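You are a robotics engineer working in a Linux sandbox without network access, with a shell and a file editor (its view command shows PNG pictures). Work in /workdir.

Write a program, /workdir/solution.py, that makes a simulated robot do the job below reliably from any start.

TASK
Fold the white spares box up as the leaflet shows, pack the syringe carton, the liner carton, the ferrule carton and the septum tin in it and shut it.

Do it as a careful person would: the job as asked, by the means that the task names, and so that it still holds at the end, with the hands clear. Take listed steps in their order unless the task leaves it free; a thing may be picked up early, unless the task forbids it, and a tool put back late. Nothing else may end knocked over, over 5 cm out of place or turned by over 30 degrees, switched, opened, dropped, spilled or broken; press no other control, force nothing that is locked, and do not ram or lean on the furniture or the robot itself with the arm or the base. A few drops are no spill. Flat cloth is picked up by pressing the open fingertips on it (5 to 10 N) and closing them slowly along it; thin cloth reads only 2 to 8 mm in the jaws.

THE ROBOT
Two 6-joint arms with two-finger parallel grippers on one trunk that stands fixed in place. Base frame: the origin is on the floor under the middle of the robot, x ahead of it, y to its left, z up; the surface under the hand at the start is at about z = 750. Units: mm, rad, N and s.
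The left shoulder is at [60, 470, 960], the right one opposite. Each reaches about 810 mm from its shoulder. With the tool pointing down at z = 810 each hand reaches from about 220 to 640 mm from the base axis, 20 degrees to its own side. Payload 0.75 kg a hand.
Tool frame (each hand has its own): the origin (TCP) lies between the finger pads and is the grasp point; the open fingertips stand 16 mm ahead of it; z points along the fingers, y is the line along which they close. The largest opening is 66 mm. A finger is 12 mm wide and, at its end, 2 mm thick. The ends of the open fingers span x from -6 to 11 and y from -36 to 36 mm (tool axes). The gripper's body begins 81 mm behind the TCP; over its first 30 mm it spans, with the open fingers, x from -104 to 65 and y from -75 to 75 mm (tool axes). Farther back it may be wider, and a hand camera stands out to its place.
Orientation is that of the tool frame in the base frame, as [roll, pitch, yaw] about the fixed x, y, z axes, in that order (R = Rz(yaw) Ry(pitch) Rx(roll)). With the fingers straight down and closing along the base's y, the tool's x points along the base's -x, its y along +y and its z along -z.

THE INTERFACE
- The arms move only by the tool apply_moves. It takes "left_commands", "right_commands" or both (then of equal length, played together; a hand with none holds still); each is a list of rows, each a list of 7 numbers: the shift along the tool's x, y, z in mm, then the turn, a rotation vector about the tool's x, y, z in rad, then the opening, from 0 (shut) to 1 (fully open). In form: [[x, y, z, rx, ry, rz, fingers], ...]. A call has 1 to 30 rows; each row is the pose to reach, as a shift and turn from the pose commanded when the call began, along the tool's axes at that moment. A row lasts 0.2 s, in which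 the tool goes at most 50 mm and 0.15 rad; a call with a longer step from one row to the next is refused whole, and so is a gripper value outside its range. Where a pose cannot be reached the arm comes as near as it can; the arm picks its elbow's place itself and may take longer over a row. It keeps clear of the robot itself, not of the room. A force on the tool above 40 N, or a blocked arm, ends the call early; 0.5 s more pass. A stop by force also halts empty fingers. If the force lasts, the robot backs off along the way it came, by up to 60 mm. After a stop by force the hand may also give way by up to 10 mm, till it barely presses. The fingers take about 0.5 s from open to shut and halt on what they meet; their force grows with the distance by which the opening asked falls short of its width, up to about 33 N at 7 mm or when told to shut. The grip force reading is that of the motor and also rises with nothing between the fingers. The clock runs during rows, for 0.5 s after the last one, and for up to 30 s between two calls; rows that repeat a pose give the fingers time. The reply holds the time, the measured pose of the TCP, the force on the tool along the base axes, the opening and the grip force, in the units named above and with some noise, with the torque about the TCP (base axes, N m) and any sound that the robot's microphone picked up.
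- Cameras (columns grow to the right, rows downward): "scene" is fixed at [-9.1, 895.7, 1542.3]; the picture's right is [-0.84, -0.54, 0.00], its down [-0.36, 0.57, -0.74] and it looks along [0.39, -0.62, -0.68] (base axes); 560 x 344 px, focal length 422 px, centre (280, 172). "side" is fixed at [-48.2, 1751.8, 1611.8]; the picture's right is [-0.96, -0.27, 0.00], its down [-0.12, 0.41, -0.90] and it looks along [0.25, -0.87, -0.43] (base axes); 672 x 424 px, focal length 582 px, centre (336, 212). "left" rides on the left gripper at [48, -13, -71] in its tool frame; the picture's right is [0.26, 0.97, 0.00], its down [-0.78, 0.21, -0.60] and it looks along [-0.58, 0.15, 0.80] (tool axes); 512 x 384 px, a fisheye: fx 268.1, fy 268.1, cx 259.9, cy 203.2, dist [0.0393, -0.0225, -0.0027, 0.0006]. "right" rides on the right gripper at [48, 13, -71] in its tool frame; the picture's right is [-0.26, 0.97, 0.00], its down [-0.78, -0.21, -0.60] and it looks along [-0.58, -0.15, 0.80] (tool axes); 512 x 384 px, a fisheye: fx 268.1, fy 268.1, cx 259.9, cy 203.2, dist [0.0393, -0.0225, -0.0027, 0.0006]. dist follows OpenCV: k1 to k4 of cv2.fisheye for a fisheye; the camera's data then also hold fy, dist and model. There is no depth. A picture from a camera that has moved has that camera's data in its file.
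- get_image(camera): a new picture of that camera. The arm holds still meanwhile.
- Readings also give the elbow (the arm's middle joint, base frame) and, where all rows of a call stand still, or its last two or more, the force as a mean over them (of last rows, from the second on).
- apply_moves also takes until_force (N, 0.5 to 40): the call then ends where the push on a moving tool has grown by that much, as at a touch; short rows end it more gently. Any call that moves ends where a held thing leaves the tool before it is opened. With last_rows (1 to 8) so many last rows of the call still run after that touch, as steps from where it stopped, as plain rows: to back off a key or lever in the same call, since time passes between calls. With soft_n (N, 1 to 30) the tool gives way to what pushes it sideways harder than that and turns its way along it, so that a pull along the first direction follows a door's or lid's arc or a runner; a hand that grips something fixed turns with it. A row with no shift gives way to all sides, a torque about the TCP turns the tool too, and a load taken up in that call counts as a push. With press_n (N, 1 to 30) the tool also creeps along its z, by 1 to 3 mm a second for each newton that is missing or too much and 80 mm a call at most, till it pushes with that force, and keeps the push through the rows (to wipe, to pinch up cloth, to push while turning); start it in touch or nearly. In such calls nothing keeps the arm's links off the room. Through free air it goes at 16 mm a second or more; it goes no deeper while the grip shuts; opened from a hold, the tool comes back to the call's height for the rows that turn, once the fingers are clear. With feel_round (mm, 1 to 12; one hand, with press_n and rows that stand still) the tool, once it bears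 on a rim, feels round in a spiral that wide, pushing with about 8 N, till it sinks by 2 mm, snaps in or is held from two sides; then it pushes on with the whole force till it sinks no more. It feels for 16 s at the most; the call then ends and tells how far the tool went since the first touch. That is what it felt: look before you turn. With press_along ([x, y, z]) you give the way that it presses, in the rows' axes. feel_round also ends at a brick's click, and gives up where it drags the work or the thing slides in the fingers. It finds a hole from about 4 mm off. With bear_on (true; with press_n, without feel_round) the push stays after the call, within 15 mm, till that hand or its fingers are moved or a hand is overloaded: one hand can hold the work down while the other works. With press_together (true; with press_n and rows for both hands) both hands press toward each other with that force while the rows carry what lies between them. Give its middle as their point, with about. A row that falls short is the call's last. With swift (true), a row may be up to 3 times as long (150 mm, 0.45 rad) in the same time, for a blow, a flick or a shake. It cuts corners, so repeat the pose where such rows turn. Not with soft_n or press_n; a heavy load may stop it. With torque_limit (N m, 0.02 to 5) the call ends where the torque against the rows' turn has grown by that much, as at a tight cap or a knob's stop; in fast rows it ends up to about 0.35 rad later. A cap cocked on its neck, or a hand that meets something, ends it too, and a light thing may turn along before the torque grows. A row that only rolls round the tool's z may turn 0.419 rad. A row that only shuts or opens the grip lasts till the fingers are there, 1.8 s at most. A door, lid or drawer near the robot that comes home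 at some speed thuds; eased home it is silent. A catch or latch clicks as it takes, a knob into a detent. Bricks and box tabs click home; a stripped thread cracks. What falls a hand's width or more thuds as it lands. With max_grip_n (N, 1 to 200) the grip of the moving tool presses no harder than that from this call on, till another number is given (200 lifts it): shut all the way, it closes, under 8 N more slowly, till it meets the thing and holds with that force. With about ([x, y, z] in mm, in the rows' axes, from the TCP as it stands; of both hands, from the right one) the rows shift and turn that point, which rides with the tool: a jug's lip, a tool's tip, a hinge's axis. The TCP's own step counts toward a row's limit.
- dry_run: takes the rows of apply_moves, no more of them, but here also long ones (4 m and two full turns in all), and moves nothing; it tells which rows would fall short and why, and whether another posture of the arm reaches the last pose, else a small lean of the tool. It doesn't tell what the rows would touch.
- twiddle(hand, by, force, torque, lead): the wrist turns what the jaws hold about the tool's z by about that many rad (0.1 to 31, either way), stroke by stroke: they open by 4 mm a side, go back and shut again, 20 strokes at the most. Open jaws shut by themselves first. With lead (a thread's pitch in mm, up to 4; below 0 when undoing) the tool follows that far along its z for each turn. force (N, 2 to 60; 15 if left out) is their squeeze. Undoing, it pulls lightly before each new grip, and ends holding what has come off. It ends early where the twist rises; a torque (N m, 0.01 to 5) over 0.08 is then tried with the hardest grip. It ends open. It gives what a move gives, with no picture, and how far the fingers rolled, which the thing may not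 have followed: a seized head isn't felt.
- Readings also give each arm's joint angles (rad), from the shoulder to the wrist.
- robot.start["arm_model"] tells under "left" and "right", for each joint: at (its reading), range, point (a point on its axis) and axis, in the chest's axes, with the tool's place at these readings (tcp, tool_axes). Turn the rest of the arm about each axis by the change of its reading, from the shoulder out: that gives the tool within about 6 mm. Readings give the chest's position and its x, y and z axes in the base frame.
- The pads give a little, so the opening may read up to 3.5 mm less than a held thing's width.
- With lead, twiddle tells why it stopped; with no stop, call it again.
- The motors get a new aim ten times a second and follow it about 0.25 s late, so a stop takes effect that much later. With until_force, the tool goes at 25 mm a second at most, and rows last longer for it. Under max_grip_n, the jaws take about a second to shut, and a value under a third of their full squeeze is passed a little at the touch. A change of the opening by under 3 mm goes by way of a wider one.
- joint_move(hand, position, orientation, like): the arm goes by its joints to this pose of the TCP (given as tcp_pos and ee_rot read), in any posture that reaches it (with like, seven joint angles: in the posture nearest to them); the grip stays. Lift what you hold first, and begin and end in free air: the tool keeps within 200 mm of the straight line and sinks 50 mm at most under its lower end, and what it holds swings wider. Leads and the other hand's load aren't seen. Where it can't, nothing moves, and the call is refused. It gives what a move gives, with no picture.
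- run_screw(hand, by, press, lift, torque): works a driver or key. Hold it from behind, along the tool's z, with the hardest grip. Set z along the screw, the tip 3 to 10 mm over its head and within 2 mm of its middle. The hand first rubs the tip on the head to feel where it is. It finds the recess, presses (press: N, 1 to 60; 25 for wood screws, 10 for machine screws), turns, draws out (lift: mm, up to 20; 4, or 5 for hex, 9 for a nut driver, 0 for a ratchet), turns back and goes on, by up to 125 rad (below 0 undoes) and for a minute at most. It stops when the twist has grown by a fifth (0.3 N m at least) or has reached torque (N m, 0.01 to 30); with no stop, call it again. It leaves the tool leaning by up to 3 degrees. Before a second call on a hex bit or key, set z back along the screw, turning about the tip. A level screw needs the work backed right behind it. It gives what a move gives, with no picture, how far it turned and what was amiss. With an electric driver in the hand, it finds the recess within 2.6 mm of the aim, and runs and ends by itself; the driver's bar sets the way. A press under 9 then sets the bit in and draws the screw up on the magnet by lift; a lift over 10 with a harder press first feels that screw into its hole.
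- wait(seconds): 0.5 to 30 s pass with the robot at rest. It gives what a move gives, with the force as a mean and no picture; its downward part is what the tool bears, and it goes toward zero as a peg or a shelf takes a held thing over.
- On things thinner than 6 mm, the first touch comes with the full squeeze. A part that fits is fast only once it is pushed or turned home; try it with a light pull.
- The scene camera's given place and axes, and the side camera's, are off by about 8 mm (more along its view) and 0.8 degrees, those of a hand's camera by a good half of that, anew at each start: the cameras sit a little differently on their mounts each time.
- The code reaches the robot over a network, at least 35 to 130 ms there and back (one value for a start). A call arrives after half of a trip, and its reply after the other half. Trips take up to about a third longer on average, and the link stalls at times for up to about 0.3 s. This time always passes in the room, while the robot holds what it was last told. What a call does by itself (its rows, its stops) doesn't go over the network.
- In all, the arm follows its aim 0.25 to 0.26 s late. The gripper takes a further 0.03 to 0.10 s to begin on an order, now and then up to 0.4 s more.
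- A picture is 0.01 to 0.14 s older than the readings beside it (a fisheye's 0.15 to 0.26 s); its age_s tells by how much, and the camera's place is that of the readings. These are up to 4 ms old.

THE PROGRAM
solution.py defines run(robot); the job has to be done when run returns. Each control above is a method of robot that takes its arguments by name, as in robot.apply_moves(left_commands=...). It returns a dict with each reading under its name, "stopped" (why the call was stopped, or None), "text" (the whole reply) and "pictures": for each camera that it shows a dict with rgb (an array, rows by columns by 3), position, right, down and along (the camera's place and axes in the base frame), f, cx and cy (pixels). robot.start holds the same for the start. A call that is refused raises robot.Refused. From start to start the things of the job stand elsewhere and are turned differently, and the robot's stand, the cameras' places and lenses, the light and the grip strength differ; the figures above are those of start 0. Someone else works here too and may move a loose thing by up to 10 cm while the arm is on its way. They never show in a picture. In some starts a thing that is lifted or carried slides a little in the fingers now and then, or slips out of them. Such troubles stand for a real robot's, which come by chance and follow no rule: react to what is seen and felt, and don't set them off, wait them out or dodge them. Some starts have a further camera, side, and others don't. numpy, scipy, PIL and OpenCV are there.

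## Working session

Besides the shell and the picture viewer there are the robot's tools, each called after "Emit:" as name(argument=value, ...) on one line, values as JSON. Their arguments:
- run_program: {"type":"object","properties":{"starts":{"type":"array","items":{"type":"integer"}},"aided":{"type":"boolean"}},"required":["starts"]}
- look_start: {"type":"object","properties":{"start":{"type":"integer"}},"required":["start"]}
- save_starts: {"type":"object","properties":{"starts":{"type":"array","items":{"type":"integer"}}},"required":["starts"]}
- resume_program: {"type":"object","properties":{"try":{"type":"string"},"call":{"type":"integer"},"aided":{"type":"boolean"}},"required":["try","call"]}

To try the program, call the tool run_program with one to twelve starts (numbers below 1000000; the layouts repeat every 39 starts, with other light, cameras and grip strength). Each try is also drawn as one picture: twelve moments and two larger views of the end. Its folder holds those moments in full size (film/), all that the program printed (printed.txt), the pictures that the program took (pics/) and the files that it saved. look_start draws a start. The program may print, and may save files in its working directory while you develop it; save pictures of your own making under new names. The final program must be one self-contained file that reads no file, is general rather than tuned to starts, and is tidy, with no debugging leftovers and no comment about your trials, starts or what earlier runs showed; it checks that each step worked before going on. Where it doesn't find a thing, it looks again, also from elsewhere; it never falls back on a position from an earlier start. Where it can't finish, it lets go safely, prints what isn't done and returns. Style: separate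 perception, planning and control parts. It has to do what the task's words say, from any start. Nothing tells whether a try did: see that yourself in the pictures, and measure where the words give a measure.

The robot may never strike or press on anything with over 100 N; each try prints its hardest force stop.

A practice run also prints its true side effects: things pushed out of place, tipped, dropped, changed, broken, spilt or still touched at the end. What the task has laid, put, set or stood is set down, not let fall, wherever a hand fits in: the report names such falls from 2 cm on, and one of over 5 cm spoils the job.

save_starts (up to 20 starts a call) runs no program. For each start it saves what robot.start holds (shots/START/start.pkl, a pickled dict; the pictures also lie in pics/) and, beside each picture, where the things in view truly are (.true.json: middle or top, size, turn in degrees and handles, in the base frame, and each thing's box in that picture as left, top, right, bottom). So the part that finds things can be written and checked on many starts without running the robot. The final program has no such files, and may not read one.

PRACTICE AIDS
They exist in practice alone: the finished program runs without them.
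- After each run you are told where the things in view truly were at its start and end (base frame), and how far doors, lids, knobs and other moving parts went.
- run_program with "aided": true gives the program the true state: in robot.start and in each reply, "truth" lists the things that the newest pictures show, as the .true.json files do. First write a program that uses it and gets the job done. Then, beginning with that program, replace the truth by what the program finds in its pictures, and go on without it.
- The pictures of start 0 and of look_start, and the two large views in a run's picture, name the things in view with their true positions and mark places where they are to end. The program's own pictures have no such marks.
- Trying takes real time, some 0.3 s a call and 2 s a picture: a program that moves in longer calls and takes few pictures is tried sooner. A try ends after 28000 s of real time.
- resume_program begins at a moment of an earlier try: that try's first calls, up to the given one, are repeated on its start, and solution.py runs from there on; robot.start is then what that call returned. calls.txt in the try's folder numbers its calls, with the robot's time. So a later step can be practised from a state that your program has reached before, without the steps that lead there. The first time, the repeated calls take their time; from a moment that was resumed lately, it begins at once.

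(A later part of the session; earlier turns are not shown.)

```bash
cd /workdir; cat new/g_arm.py new/h_work.py
```

```text
# =====================================================================================
# Control: true poses become rows, with the joints' lag and the wanted push allowed for
# =====================================================================================

class Arm:
    """One arm. Friction keeps each joint short of its command, by an amount that is learnt on the way."""

    GIVE = vec(0, 1 / 520e3, 1 / 450e3, 0, 0, 0)    # rad per N mm

    def __init__(self, start, side, chain, eye):
        self.side, self.chain, self.eye = side, chain, eye
        self.read(start)
        self.command = chain.forward(self.q)
        self.aim = Step(self.pose, FULL_OPENING)
        self.q_aim, self.way, self.learnt = self.q.copy(), np.zeros(6), np.zeros((2, 6))
        self.load = None        # the outline of what it carries, in the tool's frame

    def read(self, reply):
        T = pose(Rotation.from_euler("xyz", reply[self.side + "_ee_rot"]).as_matrix(), reply[self.side + "_tcp_pos"])
        rough = np.array(reply[self.side + "_joint angles"])[Chain.USED]
        fine = self.chain.inverse(T, rough)
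        self.q = fine if fine is not None and np.abs(fine - rough).max() < 0.02 else rough
        self.width = reply[self.side + "_grip_width"]
        self.squeeze = reply[self.side + "_gripper_force"]
        self.force, self.torque = (np.array(reply[self.side + key]) for key in ("_wrist_force", "_wrist_torque"))

    @property
    def pose(self):
        return self.eye.tool(self.q)

    def halted(self):
        """After a stop the commanded pose is the measured one."""
        self.command, self.q_aim, self.aim = self.chain.forward(self.q), self.q, Step(self.pose, self.aim.opening)

    def _shares(self):
        return np.array([1 + self.way, 1 - self.way]) / 2

    def lag(self, q):
        """By how much (rad) each joint stays off its command, for the way in which it last moved."""
        weight = self.eye.loads(q)[0]
        usual = np.array([[-2.5, 4, -6, -3, 0, -3], [2.2, 6.5 * weight, 8, 3, 6, 3]]) / 1000
        return ((usual + self.learnt) * self._shares()).sum(0)

    def bend(self, q, step):
        """By how much (rad) the joints must be aimed beyond a step for the tool to push down there."""
        return -step.push * self.chain.jacobian(q, apply(step.T, TIP * Z))[2] * self.GIVE

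    def learn(self, gain):
        self.learnt += gain * self._shares() * np.clip(self.q - self.q_aim, -0.015, 0.015)

    def posture(self, T):
        """The joints for a pose, with the wrist bent the usual way if its limits allow; None out of reach."""
        q = self.eye.joints(T, np.zeros(6))
        if q is None:
            return None
        flipped = self.eye.joints(T, q * (1, 1, 1, 1, -1, 1) - np.pi * np.sign(q) * (0, 0, 0, 1, 0, 1))
        return max((wrap(p, 2 * np.pi) for p in (q, flipped)), key=lambda p: min(self.chain.margin(p), 0.5) + 0.2 * (p[4] > 0))

    def sample(self, steps, speed, turn):
        """Steps for single rows, at speed mm and turn degrees a second at the most."""
        rows, last = [], self.aim
        for step in steps:
            opening = last.opening if step.opening is None else step.opening
            move = to_six(inv(last.T) @ step.T)
            shift = np.linalg.norm(step.T[:3, 3] - last.T[:3, 3]) + 0.4 * abs(step.push - last.push)
            seconds = max(shift / speed, np.degrees(np.linalg.norm(move[3:])) / turn)
            n = max(1, int(np.ceil(seconds / 0.2 - 1e-6)))
            rows += [Step(blend(last.T, step.T, t), opening if opening == 0 else last.opening + t * (opening - last.opening),
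                          last.push + t * (step.push - last.push)) for t in np.arange(1, n + 1) / n]
            last = rows[-1]
        return rows

    def commands(self, steps):
        """The poses to command and the openings, one for each step."""
        planned, q = [], self.q_aim
        for step in steps:
            q = self.eye.joints(step.T, q)
            if self.chain.margin(q) < 0.01:
                raise Trouble(f"the {self.side} arm cannot reach {step.T[:3, 3].round()}")
            planned.append(q)
        out = []
        for step, q in zip(steps, planned):
            self.way = np.clip(self.way + (q - self.q_aim) / 0.0015, -1, 1)
            if step.push > 2:
                self.way[1] = 1
            out.append((self.chain.forward(q - self.lag(q) + self.bend(q, step)), step.opening))
            self.q_aim, self.aim = q, step
        return out


class Robot:
    """Both arms and their cameras."""

    def __init__(self, robot):
        self.robot = robot
        chains = {side: Chain(robot.start, side) for side in ("left", "right")}
        self.tracker = Tracker(chains)
        self.arms = {side: Arm(robot.start, side, chains[side], self.tracker.eyes[side]) for side in chains}
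        self.left, self.right = self.arms["left"], self.arms["right"]
        self.reply, self.clicks = robot.start, 0

    def _took(self, reply):
        self.reply = reply
        self.clicks += sum(line.count("click") for line in reply["text"].split("\n") if line.startswith("heard"))
        for arm in self.arms.values():
            arm.read(reply)

    def _play(self, plans, carrying=False, **options):
        """Sends each arm's commanded poses, in calls of at most 30 rows. Card that leaves the jaws ends a call,
        and the rest is then sent anew; that is trouble only while something is carried."""
        length = max(len(p) for p in plans.values())
        rows = self._rows({arm: p + p[-1:] * (length - len(p)) for arm, p in plans.items()})
        while True:
            total = len(next(iter(rows.values())))
            n = -(-total // -(-total // 30))
            call = {arm.side + "_commands": [[*map(float, to_six(inv(arm.command) @ T)), float(np.clip(w / FULL_OPENING, 0, 1))]
                                             for T, w in r[:n]] for arm, r in rows.items()}
            self._took(self.robot.apply_moves(**call, **options))
            stopped = self.reply["stopped"]
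            if stopped and (carrying or "left the tool" not in stopped or any(arm.load is not None for arm in plans)):
                for arm in self.arms.values():
                    arm.halted()
                raise Trouble(stopped)
            if stopped:
                n = max(0, int(re.search(r"row (\d+)", stopped + " row 1").group(1)) - 2)
                for arm in self.arms.values():
                    rows.setdefault(arm, [(arm.command, arm.aim.opening)] * total)
                    arm.command = arm.chain.forward(arm.q)
                rows = self._rows({arm: r[n:] for arm, r in rows.items()})
                continue
            for arm, r in rows.items():
                arm.command = r[n - 1][0]
            for line in self.reply["text"].split("\n"):
                if "out of reach" in line:
                    raise Trouble(line)
            if n == total:
                break
            rows = {arm: r[n:] for arm, r in rows.items()}
        for arm in plans:
            arm.q_aim = arm.chain.inverse(arm.chain.forward(arm.q_aim), arm.q)

    @staticmethod
    def _rows(plans):
        """Splits commanded poses into steps that are short enough for a row."""
        rows = {arm: [] for arm in plans}
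        for k in range(len(next(iter(plans.values())))):
            before = {arm: p[k - 1][0] if k else arm.command for arm, p in plans.items()}
            moves = [to_six(inv(before[arm]) @ p[k][0]) for arm, p in plans.items()]
            n = int(max(max(np.linalg.norm(m[:3]) / 46, np.linalg.norm(m[3:]) / 0.14) for m in moves)) + 1
            for arm, p in plans.items():
                rows[arm] += [(blend(before[arm], p[k][0], t), p[k][1]) for t in np.arange(1, n + 1) / n]
        return rows

    def move(self, arm, steps, speed=150, turn=35, rest=0, **options):
        self.move_both({arm: steps}, speed, turn, rest, **options)

    def move_both(self, paths, speed=150, turn=35, rest=0, late=False, **options):
        """With late, the fingers get their orders a row later, and so keep in step with the slower arm."""
        plans = {}
        for arm, steps in paths.items():
            rows = arm.sample(steps, speed, turn)
            if late:
                rows = [Step(now.T, before.opening, now.push) for before, now in zip([arm.aim] + rows, rows)] + rows[-1:]
            plans[arm] = arm.commands(rows + rows[-1:] * rest)
        self._play(plans, **options)

    def travel(self, arm, steps, speed=200, turn=38, rest=1, **options):
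        """A move that ends in free air, where the joints' lag shows."""
        self.move(arm, steps, speed, turn, rest, **options)
        arm.learn(0.5)

    def go(self, arm, step):
        """Goes to a step through free air, over the box."""
        panels = NAMES if arm.load is None else ("floor", "front", "top", "side_l", "side_r")
        self.travel(arm, way_through_air(arm, step, box_points(self.tracker.poses(), panels)), speed=220, turn=40)

    def press(self, arm, step, force, push):
        """Pushes down on something, harder until the force is felt. step gives the step for a push."""
        self.move(arm, [step(push)], speed=25, rest=1)
        for _ in range(4):
            if arm.force[2] > force - 2:
                break
            push += min(force - arm.force[2], 8)
            self.move(arm, [step(push)], speed=25, rest=1)
        return push

    def insist(self, arm, step, most, speed=30, **options):
        """Goes to a step against something that yields, by aiming up to so many mm beyond it."""
        beyond = np.zeros(3)
        for _ in range(4):
            self.move(arm, [Step(pose(None, beyond) @ step.T, step.opening, step.push)], speed=speed, rest=1, **options)
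            short = step.T[:3, 3] - arm.pose[:3, 3]
            if np.linalg.norm(short) < 3 or np.linalg.norm(beyond) > most - 1:
                break
            beyond += short
            beyond *= min(1, most / np.linalg.norm(beyond))

    def open(self, arm, opening, rest=2):
        """Moves the fingers alone."""
        self.move(arm, [Step(arm.aim.T, opening, arm.aim.push)], rest=rest)

    def wait(self, seconds):
        self._took(self.robot.wait(seconds=seconds))

    def jump(self, arm, T):
        """Goes to a pose by the joints, which also makes the commanded pose known."""
        q = arm.eye.joints(T, arm.q)
        arm.command = arm.chain.forward(q)
        self._took(self.robot.joint_move(hand=arm.side, position=arm.command[:3, 3].tolist(),
                                         orientation=Rotation.from_matrix(arm.command[:3, :3]).as_euler("xyz").tolist(),
                                         like=np.insert(q, 2, 0.0).tolist()))
        arm.q_aim, arm.aim = q, Step(T, arm.aim.opening)

    def picture(self, arm):
        return View(self.robot.get_image(camera=arm.side)["pictures"][arm.side])

    def shot(self, arm):
        view = self.picture(arm)
        return Shot(view, self.tracker.camera(view, arm.side, arm.q))


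# =====================================================================================
# Control: looking, moving the box about, and trying again
# =====================================================================================

class Worker:
    """What all parts of the job need."""

    PARKED = {"left": tool_pose((400, 330, 1010), -Z, Y), "right": tool_pose((340, -230, 950), -Z, Y)}

    def __init__(self, robot, bench):
        self.robot, self.bench = robot, bench
        self.tracker, self.left, self.right = robot.tracker, robot.left, robot.right

    @property
    def floor(self):
        return self.tracker.floor()

    def angle(self, name):
        return self.tracker.angles()[name]

    def in_box(self, point, along, closing, opening=FULL_OPENING, finger=MIDDLE, flip=1, push=0.0):
        """A step given in the frame of the box's floor."""
        return Step(self.floor @ tool_pose(point, along, closing, opening, finger, flip), opening, push)

    def park(self, arm):
        if np.linalg.norm(arm.aim.T[:3, 3] - self.PARKED[arm.side][:3, 3]) > 5:
            self.robot.go(arm, Step(self.PARKED[arm.side], FULL_OPENING))

    def over_box(self, y=0, height=190):
        return self.in_box((10, y, height), (-0.25, 0, -1), Y)

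    def look(self, arm, stand, moved=4.0, guesses=None, **folds):
        """Finds the box and its folds from the step that stand gives for the box's place. It tries each of the guesses,
        or some angles for each fold that is named. Where the box is not seen, or has been moved, it looks again."""
        guesses = guesses or [dict(zip(folds, angles)) for angles in itertools.product(*folds.values())]
        self.tracker.box_may_move(moved, moved / 3)
        others = [lambda: stand().drawn_back(45)] + [lambda y=y: self.over_box(y, 230) for y in (0, 90, -60) if arm is self.left]
        view = stand
        for _ in range(8):
            self.robot.go(arm, Step(view().T, stand().opening))
            before = self.floor
            if self.tracker.see_box(self.robot.picture(arm), arm.side, arm.q, guesses):
                if view is stand and np.abs(self.floor - before)[:3, 3].max() < 15:
                    return
                view, guesses = stand, [{}]
            elif others:
                self.tracker.box_may_move(6, 2)
                view = others.pop(0)
            else:
                break
        raise Trouble("the box cannot be made out")

    def let_go(self):
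        """Frees both hands from whatever they touch, and lifts them."""
        for arm in (self.left, self.right):
            arm.halted()
            away = Step(arm.pose, min(arm.width + 20, FULL_OPENING))
            steps = [away.raised(2), away.raised(2), away.drawn_back(45).raised(15)] if arm.pose[2, 3] < TABLE_Z + 200 else [away]
            for step in steps:
                try:
                    self.robot.move(arm, [step], speed=60, rest=1)
                except Trouble:
                    continue
        for arm in (self.left, self.right):
            self.robot.jump(arm, arm.pose)
        self.tracker.box_may_move(10, 3)

    def until(self, done, action, tries, aim, act_first=False):
        """Repeats an action till a check finds that it has worked."""
        for attempt in range(tries + 1):
            try:
                if not (act_first and attempt == 0) and done():
                    return
                if attempt < tries:
                    action()
            except Trouble as trouble:
                print(f"Trying again to {aim}: {trouble}")
                self.let_go()
        raise Trouble(f"could not {aim}")

    def take(self, name, path, **folds):
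        """Takes hold of a panel with the left hand, in the way that suits a path best."""
        def grips():
            return grips_on(self.floor, self.tracker.angles(), name)

        def stand(grip):
            return grip.step(opening=40).drawn_back(60)

        way = self.bench.choose(self.left, grips(), lambda grip: [stand(grip)] + path(grip))
        self.look(self.left, lambda: stand(grips()[way][0]), **folds)
        grip = grips()[way][0]
        self.robot.travel(self.left, [grip.step(opening=26).drawn_back(mm) for mm in (35, 0)], speed=80)
        self.robot.open(self.left, 0)
        if not 0.7 < self.left.width < 5:
            raise Trouble(f"no hold on {name}")
        return grip

    def release(self, arm, opening=22, back=60):
        self.robot.open(arm, opening, rest=1)
        self.robot.move(arm, [arm.aim.drawn_back(back)])

    def is_at(self, place, mm=12):
        return np.linalg.norm(self.floor[:2, 3] - place[:2]) < mm and abs(yaw_of(self.floor) - place[2]) < mm / 2

    def drag(self, place):
        """Slides the box to a place with the fingertips pressed on its floor."""
        arm, robot = self.left, self.robot
        self.look(arm, lambda: self.in_box((0, 0, 90), -Z, Y))
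        fingers, level = tool_pose((0, 0, CARD), -Z, Y), self.floor[2, 3]
        robot.travel(arm, [Step(self.floor @ fingers).raised(7)])
        robot.move(arm, [Step(self.floor @ fingers, push=18)], speed=25, rest=1)
        hold, aim = inv(self.floor) @ arm.pose, np.array(place)
        for _ in range(3):
            robot.move(arm, [Step(flat_pose(*aim[:2], level, aim[2]) @ fingers, push=18)], speed=50, turn=15, rest=1)
            now = arm.pose @ inv(hold)
            now = vec(*now[:2, 3], yaw_of(now))
            if np.abs(now - place).max() < 5:
                break
            aim += np.clip(place - now, -25, 25)
        self.tracker.place_box(*now, 8, 2)
        there = Step(self.floor @ fingers)
        robot.move(arm, [Step(there.T, push=9), there.raised(80)])

    def slide(self, place):
        """Slides the box to a place by an upright side; where the hand can hold none, it drags it."""
        def path(grip):
            goal = flat_pose(*place[:2], grip.floor[2, 3] + 1, place[2])
            shift = [blend(pose(None, Z) @ grip.floor, goal, t) @ inv(grip.floor) for t in np.linspace(0, 1, 6)]
            return [Step(T @ grip.step().T, 0) for T in shift]

        def ease(name):
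            return max(self.bench.ease(self.left, path(grip)) for grip, _ in grips_on(self.floor, self.tracker.angles(), name))

        side = next((name for name in ("side_r", "side_l") if self.angle(name) > 60 and ease(name) > 0.1), None)
        if side is None:
            self.drag(place)
        else:
            self.robot.move(self.left, path(self.take(side, path)), speed=90, turn=20, rest=1, carrying=True)
            self.tracker.place_box(*place, 4, 2)
            self.release(self.left)
        self.look(self.left, lambda: self.over_box(height=130))

    def bring_to(self, place, mm=12):
        self.until(lambda: self.is_at(place, mm), lambda: self.slide(place), 3, "move the box")


class Survey(Worker):
    """Finds the blank, the bench's edge and the tray, and learns how the left hand truly lies."""

    def settle_cameras(self):
        for arm in (self.left, self.right):
            view = View(self.robot.robot.start["pictures"][arm.side])
            for shift in ((30, 0, -20), (60, 30, -50), (0, -40, -50), None):
                if self.tracker.see_fingers(view, arm.side, arm.width) or shift is None:
                    break
                self.robot.jump(arm, pose(None, shift) @ arm.pose)
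                view = self.robot.picture(arm)

    def find_blank(self):
        arm, tracker = self.left, self.tracker
        for x, y in ((370, 300), (390, 230), (400, 380), (430, 300)):
            self.robot.jump(arm, tool_pose((x, y, 1000), (-0.3, 0, -1), Y))
            self.robot.move(arm, [arm.aim], rest=1)
            view = self.robot.picture(arm)
            tracker.find_blank(view, arm.side, arm.q)
            tracker.box_may_move(6, 1)
            if tracker.see_box(view, arm.side, arm.q):
                break
        else:
            raise Trouble("the box's blank was not found")
        tracker.box_may_move(20, 3)
        for stand in (((0, 60, 130), (-0.4, 0, -1), Y), ((-20, 0, 90), (0, -0.3, -1), (-1, 0.5, 0)),
                      ((20, 0, 90), (0, 0.4, -1), X), ((0, -30, 90), -Z, (0.5, 1, 0))):
            if self.bench.ease(arm, [self.in_box(*stand)]) > 0:
                self.look(arm, lambda: self.in_box(*stand), moved=0.0)

    def find_edge(self):
        for x, y in ((370, 270), (400, 200), (420, 330)):
            self.robot.go(self.left, Step(tool_pose((x, y, 960), (-0.65, 0, -1), Y), FULL_OPENING))
            edge = find_bench_edge(self.robot.shot(self.left), y)
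            if edge is not None:
                hidden_by_deck = edge < DECK_X + 15
                self.bench.edge = DECK_X - 12 if hidden_by_deck else edge + 6
                return
        raise Trouble("the bench's edge was not found")

    def find_tray(self):
        shots = []
        self.park(self.right)
        for stands in (((430, 190), (380, 70)), ((470, 90), (340, 0))):
            for x, y in stands:
                self.robot.go(self.left, Step(tool_pose((x, y, 950), (0, -0.1, -1), (1, -0.3, 0)), FULL_OPENING))
                shots.append(self.robot.shot(self.left))
            self.bench.tray = find_tray(shots)
            if self.bench.tray:
                return
        raise Trouble("the tray was not found")
```

```bash
cd /workdir; cat new/f_plan.py
```

```text
# =====================================================================================
# Planning: the tool's paths, and places for the box that both arms can work at
# =====================================================================================

TIP_MIDDLE = 2.6                    # the middle of the fingertips along the tool's x
INNER, MIDDLE, OUTER = -1, 0, 1     # which fingertip a point is meant for
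DECK_X, DECK_Z = 192.0, 822.0       # front and top of the robot's own deck
FREE_DEPTH = 372.0                  # from the bench's near edge to the leaflet and the glassware
BODY_POINTS = 25                    # the last so many of a hand's points lie on the gripper's body
SLANT = -48.0                       # the right hand's tilt at the front wall


class Step:
    """A pose for the tool to pass, with the fingers' opening in mm (None: as before).
    Where it bears on something, it is to push down with that many newtons."""

    def __init__(self, T, opening=None, push=0.0):
        self.T, self.opening, self.push = T, opening, push

    def raised(self, mm):
        return Step(pose(None, mm * Z) @ self.T, self.opening)

    def drawn_back(self, mm):
        return Step(self.T @ pose(None, -mm * Z), self.opening)


def xz(x, z):
    return vec(x, 0, z)


def tool_pose(point, along, closing, opening=0.0, finger=MIDDLE, flip=1):
    """The pose that has a fingertip at the point; the OUTER finger is the one on the closing axis' far side."""
    z = unit(along)
    y = flip * unit(np.asarray(closing, float) - z * (z @ closing))
    R = np.c_[np.cross(y, z), y, z]
    return pose(R, np.asarray(point, float) - R @ (TIP_MIDDLE, flip * finger * opening / 2, TIP))


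def spring_back(held):
    """The angle at which a crease comes to rest after it was held at an angle."""
    return 0.62 * max(held - 11.0, 0.0)


class Crease:
    """Paths in the plane across a level crease: x leads out along the flat flap and z up, from the hinge's axis.
    A tool with a positive tilt leans over the panel that the flap hangs on; lean tips it along the crease."""

    def __init__(self, floor, name, flip=1, along=0.0, lean=0.0):
        p = PANELS[name]
        across = np.cross(Z, p.outward)
        self.frame = floor @ pose(np.c_[p.outward, across, Z], p.hinge + along * across)
        self.name, self.length, self.flip, self.lean = name, p.length, flip, lean

    @staticmethod
    def on_flap(angle, r, outside=0.0):
        return xz(r * cos(angle) + outside * sin(angle), r * sin(angle) - outside * cos(angle))

    def tool(self, point, tilt, opening=0.0, finger=MIDDLE):
        along = xz(sin(tilt), -cos(tilt)) * cos(self.lean) + Y * sin(self.lean)
        return self.frame @ tool_pose(point, along, xz(cos(tilt), sin(tilt)), opening, finger, self.flip)

    def step(self, point, tilt, opening=0.0, finger=MIDDLE, push=0.0):
        return Step(self.tool(point, tilt, opening, finger), opening, push)

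    def abreast(self, point, tilt, push=0.0):
        """A step with the open fingers side by side along the crease."""
        return Step(self.frame @ tool_pose(point, xz(sin(tilt), -cos(tilt)), Y, flip=self.flip), FULL_OPENING, push)

    def fingertips(self, T, opening):
        """Where the inner and the outer fingertip of a tool's pose lie."""
        return apply(inv(self.frame) @ T, [(TIP_MIDDLE, k * self.flip * opening / 2, TIP) for k in (INNER, OUTER)])


class Grip:
    """A hold on a panel, given as the tool's pose in the blank's flat coordinates."""

    def __init__(self, floor, angles, name, held):
        self.floor, self.angles, self.name, self.held = floor, dict(angles), name, held

    @classmethod
    def at(cls, floor, angles, name, point, along, flip):
        return cls(floor, angles, name, tool_pose((*point, CARD / 2), (*along, 0), Z, flip=flip))

    @classmethod
    def taken(cls, floor, angles, name, T):
        return cls(floor, angles, name, inv(panel_poses(floor, angles)[name]) @ T)

    def step(self, angles=None, opening=0.0, push=0.0):
        return Step(panel_poses(self.floor, {**self.angles, **(angles or {})})[self.name] @ self.held, opening, push)

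    def path(self, *keys, push=0.0):
        """Steps that take the folds from their angles through each set of new ones."""
        steps, last = [], self.angles
        for key in keys:
            count = int(max(abs(key[h] - last[h]) for h in key) / 9) + 1
            steps += [self.step({**last, **{h: last[h] + t * (key[h] - last[h]) for h in key}}, 0.0, push)
                      for t in np.arange(1, count + 1) / count]
            last = {**last, **key}
        return steps


def grips_on(floor, angles, name):
    """The ways to hold an upright side, an ear, a wing or the raised lid's flap, each with its demerit."""
    panel = PANELS[name]
    s = np.sign(panel.hinge[0])
    if name.startswith("side"):
        ways = [((s * 130, 0), (-s * cos(lean), sin(lean)), abs(lean)) for lean in (0, -15, 15)]
    elif name.startswith("ear"):
        ways = [((s * 128.5, panel.hinge[1] + 39 * panel.outward[1]), (-s, 0), 0)]
    elif name.startswith("wing"):
        ways = [((s * 125.5, 256), (-s * sin(lean), -cos(lean)), abs(lean - 20)) for lean in (0, 10, 20, 30)]
    else:
        ways = [((0, 319), (sin(lean), -cos(lean)), abs(lean)) for lean in (0, -15, 15)]
    return [(Grip.at(floor, angles, name, point, along, flip), cost) for point, along, cost in ways for flip in (1, -1)]


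def front_point(front, top, inner, r, outside=0.0):
    """A point of the inner wall, r from its hinge, in the plane across the front wall's crease."""
    return (Crease.on_flap(front, PANELS["front"].length) + Crease.on_flap(front + top, PANELS["top"].length)
            + Crease.on_flap(front + top + inner, r, outside))


def hand_points(opening):
    """Points on the fingers and on the front of the gripper's body, in the tool's frame."""
    fingers = [(x, s * (opening / 2 + y), TIP - back) for s in (-1, 1)
               for x, y, back in ((TIP_MIDDLE, 1, 0), (0, 8, 20), (0, 12, 45), (0, 12, 70))]
    return np.array(fingers + [(x, y, -81) for x in (-104, -62, -20, 22, 65) for y in (-75, -38, 0, 38, 75)], float)


def box_points(poses, names=NAMES):
    """Points all over the box, or over some of its panels, some 20 mm apart."""
    points = []
    for name in names:
        panel = PANELS[name]
        low, high = panel.outline.min(0), panel.outline.max(0)
        grid = np.meshgrid(*[np.linspace(a, b, int((b - a) / 20) + 2) for a, b in zip(low, high)], [CARD / 2])
        points.append(apply(poses[name], np.stack(grid, -1).reshape(-1, 3)))
    return np.vstack(points)


class Workplace:
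    """What stands round the box, and what follows from it for paths and places."""

    def __init__(self):
        self.edge, self.tray = DECK_X, None

    @property
    def far(self):
        return self.edge + FREE_DEPTH

    def has_room_at(self, point):
        """Whether a point lies on the free part of the bench."""
        return self.edge - 25 < point[0] < self.far + 25 and -520 < point[1] < 660

    def level_at(self, point):
        return TRAY_FLOOR if self.tray.beyond([point]).max() < 0 else 0.0

    def clearance(self, arm, step):
        """How far the hand keeps from the deck, the bench, its own arm's foot and the things at the back."""
        p = apply(step.T, hand_points(step.opening or 0.0))
        deck = np.maximum(p[:, 0] - DECK_X, p[:, 2] - DECK_Z)
        foot = np.linalg.norm(p[:, :2] - arm.chain.shoulder[:2], axis=1) - 105
        back = self.far + 0.55 * (p[:, 2] - TABLE_Z) - p[:, 0]
        return min(deck.min(), foot.min(), back.min(), p[-BODY_POINTS:, 2].min() - TABLE_Z + 10)

    def ease(self, arm, steps):
        """How comfortably an arm follows a path: up to 1, and below 0 where it cannot."""
        q, joints, wrist = arm.posture(steps[0].T), np.pi, np.pi
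        for step in steps:
            q = None if q is None else arm.eye.joints(step.T, q)
            if q is None:
                return -2.0
            joints, wrist = min(joints, arm.chain.margin(q), (q[2] - 0.35) / 2), min(wrist, abs(q[4]))
        room = min(self.clearance(arm, step) for step in steps)
        return min((joints - 0.02) / 0.25, 0.3 + wrist / 0.4, room / 15, 1.0)

    def choose(self, arm, ways, path):
        """Of some ways, each with its demerit, the number of the one whose path suits the arm best."""
        merits = [self.ease(arm, path(way)) - cost / 100 for way, cost in ways]
        if max(merits) < -1:
            raise Trouble(f"the {arm.side} arm has no room for the move")
        return int(np.argmax(merits))

    def clear_of_tray(self, x, y, yaw, half_width, front, gap):
        """The first place from y on at which the box, reaching so far to its front, keeps a gap to the tray."""
        def footprint(y):
            return Patch(apply(flat_pose(x, y, 0, yaw), (0, (100 - front) / 2, 0)), yaw, (2 * half_width, 100 + front, 0))

        while self.tray and self.tray.gap(footprint(y)) < gap:
            y += 2.0
        return x, y, yaw

    def place_for_right_side(self, floor):
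        yaw = np.clip(yaw_of(floor), -12, 12)
        reach = box_points(panel_poses(flat_pose(0, 0, 0, yaw), {}))[:, 0].max()
        return self.clear_of_tray(min(self.edge + 170, 420, self.far - reach - 5), 290, yaw, 130, 192, 10)

    def place_for_left_side(self):
        return self.clear_of_tray(np.clip(self.edge + 175, 425, 440), 305, 0.0, 130, 192, 10)

    def place_for_ears(self):
        x = np.clip(self.edge + 165, 400, self.far - 148)
        return self.clear_of_tray(x, x - 110, 0.0, 110, 192, 10)

    def place_for_front(self, angle):
        """A place as near to the right arm as the tray allows, with the front wall at an angle."""
        x, front, gap = (382, 192, 32) if angle < 13 else (362, 85 + 26 / np.tan(np.radians(angle)), 8)
        return self.clear_of_tray(max(self.edge + 112, x), 235, -10.0, 93, front, gap)

    def place_for_lid(self):
        return self.clear_of_tray(np.clip(self.edge + 135, 390, self.far - 138), 225, -5.0, 93, 85, 12)

    def place_for_closing(self):
        return self.clear_of_tray(max(self.edge + 108, 345), 215, -5.0, 93, 85, 8)


def way_through_air(arm, target, obstacles):
    """Steps to a target with the joints turning evenly, lifted where the hand would come near the box or the bench."""
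    q0, q1 = arm.q_aim, arm.posture(target.T)
    if arm.chain.margin(q1) < 0.01:
        raise Trouble(f"the {arm.side} arm cannot reach {target.T[:3, 3].round()}")
    count = int(max(np.abs(q1 - q0).max() / 0.12, np.linalg.norm(target.T[:3, 3] - arm.aim.T[:3, 3]) / 18)) + 1
    poses = [arm.eye.tool(q0 + t * (q1 - q0)) for t in np.linspace(0, 1, count + 1)]
    hand, needed = hand_points(max(target.opening, arm.aim.opening)), []
    if arm.load is not None:
        hand = np.vstack([hand, arm.load])
    for T in poses:
        p = apply(T, hand)
        near = np.linalg.norm(p[:, None, :2] - obstacles[None, :, :2], axis=2) < 32
        below = np.where(near, obstacles[None, :, 2] + 14, TABLE_Z + 45).max(1, initial=TABLE_Z + 45)
        needed.append(T[2, 3] + (below - p[:, 2]).max())
    needed = ndimage.maximum_filter1d(needed, 3)
    heights = np.minimum(np.maximum.accumulate(needed), np.maximum.accumulate(needed[::-1])[::-1])
    return [Step(T, arm.aim.opening if k == 0 else target.opening).raised(max(h - T[2, 3], 0.0))
            for k, (T, h) in enumerate(zip(poses, heights))] + [target]


class Hold:
    """A way to hold a thing from above: across its width or its length, with the fingers tilted in their own plane."""

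    def __init__(self, size, across, tilt):
        self.width, self.tilt = size[across], tilt
        turn = rot(Z, 0 if across else 90)
        along = turn @ xz(sin(tilt), -cos(tilt))
        height = max(size[2] - 22, 4.5) + 4.8 * sin(abs(tilt))
        self.T = tool_pose(height * Z + 8 * along * (1, 1, 0), along, turn @ Y)

    def step(self, patch, turn, opening):
        """The hold on a thing that lies as the patch does, or turned into itself."""
        return Step(patch.pose @ pose(rot(Z, turn)) @ self.T, opening)

    def around(self, patch, turn, gap):
        return self.step(patch, turn, min(self.width + 2 * gap, FULL_OPENING))


class Packing:
    """Where things are to go and how they are held, given the box and where the other things lie."""

    WALLS = [((0, -78), (183, 10)), ((0, 79), (183, 6)), ((-92, 0), (4, 163)), ((92, 0), (4, 163))]
    FINGER = [(0, 2.4, 5), (8, 5.6, 7), (15, 8.5, 9), (30, 14.6, 13), (48, 19, 14), (70, 24, 15)]

    def __init__(self, bench, poses, others):
        self.bench, self.floor, self.others = bench, poses["floor"], others
        self.walls = [self.in_box(middle, 0, (*size, 55), 0.0) for middle, size in self.WALLS]
        self.inside = self.in_box((0, 2), 0, (180, 150, 55), 0.0)
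        self.lid = box_points(poses, ("lid", "wing_l", "wing_r", "flap"))

    def in_box(self, middle, yaw, size, base=CARD):
        return Patch(apply(self.floor, (*middle, 0)), yaw_of(self.floor) + yaw, size, base)

    def room(self, step):
        """How far the hand keeps from the box and the other things."""
        fingers = [(k * x, s * (step.opening / 2 + y), TIP - back) for back, y, x in self.FINGER for k in (-1, 0, 1) for s in (-1, 1)]
        points = apply(step.T, np.vstack([fingers, hand_points(step.opening)[-BODY_POINTS:]]))
        to_lid = np.linalg.norm(points[:, None] - self.lid, axis=2).min() - 14
        return min([to_lid] + [block.distance(points).min() for block in self.walls + self.others])

    def best_turn(self, arm, thing, hold, patch, gap):
        """Of the turns of a thing into itself the one that suits the arm best, after its merit."""
        def merit(turn):
            step = hold.around(patch, turn, gap)
            ease = self.bench.ease(arm, [step, step.raised(75)])
            return ease if ease < 0 else min(ease, 0.8 + min(self.room(step), 2) / 10)

        return max((merit(turn), turn) for turn in range(0, 360, 18 if thing.is_round else 180))

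    def transfer(self, arm, thing, origin, goal):
        """The best way to take a thing to a goal: merit, hold, turn at the origin, turn at the goal."""
        ways = []
        for across in (1,) if thing.is_round or origin.size[0] > 56 else (1, 0):
            for tilt in (0, -10, 10, -20, 20, -30, 30, -40, 40):
                hold = Hold(origin.size, across, tilt)
                taking, setting = self.best_turn(arm, thing, hold, origin, 6), self.best_turn(arm, thing, hold, goal, 2.5)
                ways.append((min(taking[0], setting[0]) - abs(tilt) / 100, hold, taking[1], setting[1]))
        return max(ways, key=lambda way: way[0])

    def slot(self, thing, size):
        """A thing's place in the box: its own slot, or the nearest free one, or else on top of the others."""
        shifts = sorted(itertools.product(range(-100, 101, 4), repeat=2), key=lambda d: np.hypot(*d))
        for shift in shifts:
            middle = np.add(thing.slot, shift)
            if np.all(np.abs(middle - (0, 8)) + np.divide(size[:2], 2) <= (78, 63)):
                patch = self.in_box(middle, 0, size)
                if all(patch.gap(other) > 1 for other in self.others):
                    return patch
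        patch = self.in_box((0, 0), 0, size)
        patch.base = max(other.base + other.size[2] for other in self.others if patch.gap(other) < 2)
        return patch

    def handover(self, arms, thing, origin):
        """A free place, on the tray or beside it, to which the one arm can bring a thing for the other."""
        spots = itertools.product(np.arange(self.bench.edge + 40, 480, 15), range(-100, 141, 15), range(0, 180, 30))
        tray, best = self.bench.tray, (-np.inf, None)
        for x, y, yaw in sorted(spots, key=lambda s: np.hypot(s[0] - 330, 1.5 * (s[1] - 10))):
            spot = origin.at((x, y), yaw, self.bench.level_at((x, y, 0)))
            on_level = spot.corners()[:, 0].min() > self.bench.edge + 15 and (tray.holds(spot, 18) or tray.gap(spot) > 18)
            if on_level and all(spot.gap(other) > 16 for other in self.others) and self.inside.gap(spot) > 40:
                there = self.transfer(arms[0], thing, origin, spot)[0]
                merit = there if there < best[0] else min(there, self.transfer(arms[1], thing, spot, self.slot(thing, origin.size))[0])
                best = max(best, (merit, spot), key=lambda option: option[0])
                if merit > 0.45:
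                    break
        if best[0] < 0:
            raise Trouble(f"no place to hand the {thing.name} over")
        return best[1]


class Closing:
    """Steps of both hands for shutting the lid, in the box's plane of symmetry."""

    def __init__(self, floor, angles):
        self.floor, self.slope = floor, angles["back"] + 0.75 * angles["lid"]

    def behind(self, y, z, tilt, finger=INNER):
        """The open left hand, one finger above the other; the lower one is the inner."""
        T = tool_pose((0, y, z), (0, -sin(tilt), -cos(tilt)), (0, -cos(tilt), sin(tilt)), FULL_OPENING, finger, -1)
        return Step(self.floor @ T, FULL_OPENING)

    def in_front(self, y, z, tilt=50, push=0.0):
        """The open right hand, its fingers abreast."""
        T = tool_pose((0, y, z), (0, sin(tilt), -cos(tilt)), X, flip=-1)
        return Step(self.floor @ T, FULL_OPENING, push)

    def on_flap(self, lid, flap, gap=0.0):
        T = panel_poses(pose(), {"back": 90, "lid": lid, "flap": flap})["flap"]
        outward = -T[:3, 2]
        return self.in_front(*(apply(T, (0, 318, 0)) + outward * (gap + 4.8 * abs(outward @ (0, cos(50), sin(50)))))[1:])

    def pushing_up(self):
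        """The upper finger slides down the lid's back till the back wall stands; then the hand tips the lid over."""
        def under_lid(slope, r):
            y, z = Crease.on_flap(slope, r, 4)[::2]
            return self.behind(81.5 + y, z, 55 if slope < 60 else 58, OUTER)

        start = self.slope - 10
        sliding = [under_lid(slope, r) for slope, r in ((60, 163), (72, 143)) if slope > start + 2]
        return ([under_lid(start - 4, 235), under_lid(start, 228), under_lid(start + 2, 188)] + sliding + [under_lid(85, 118)]
                + [self.behind(y, 35, tilt) for y, tilt in ((100, 58), (86, 58), (85, 48), (85, 39))])
```

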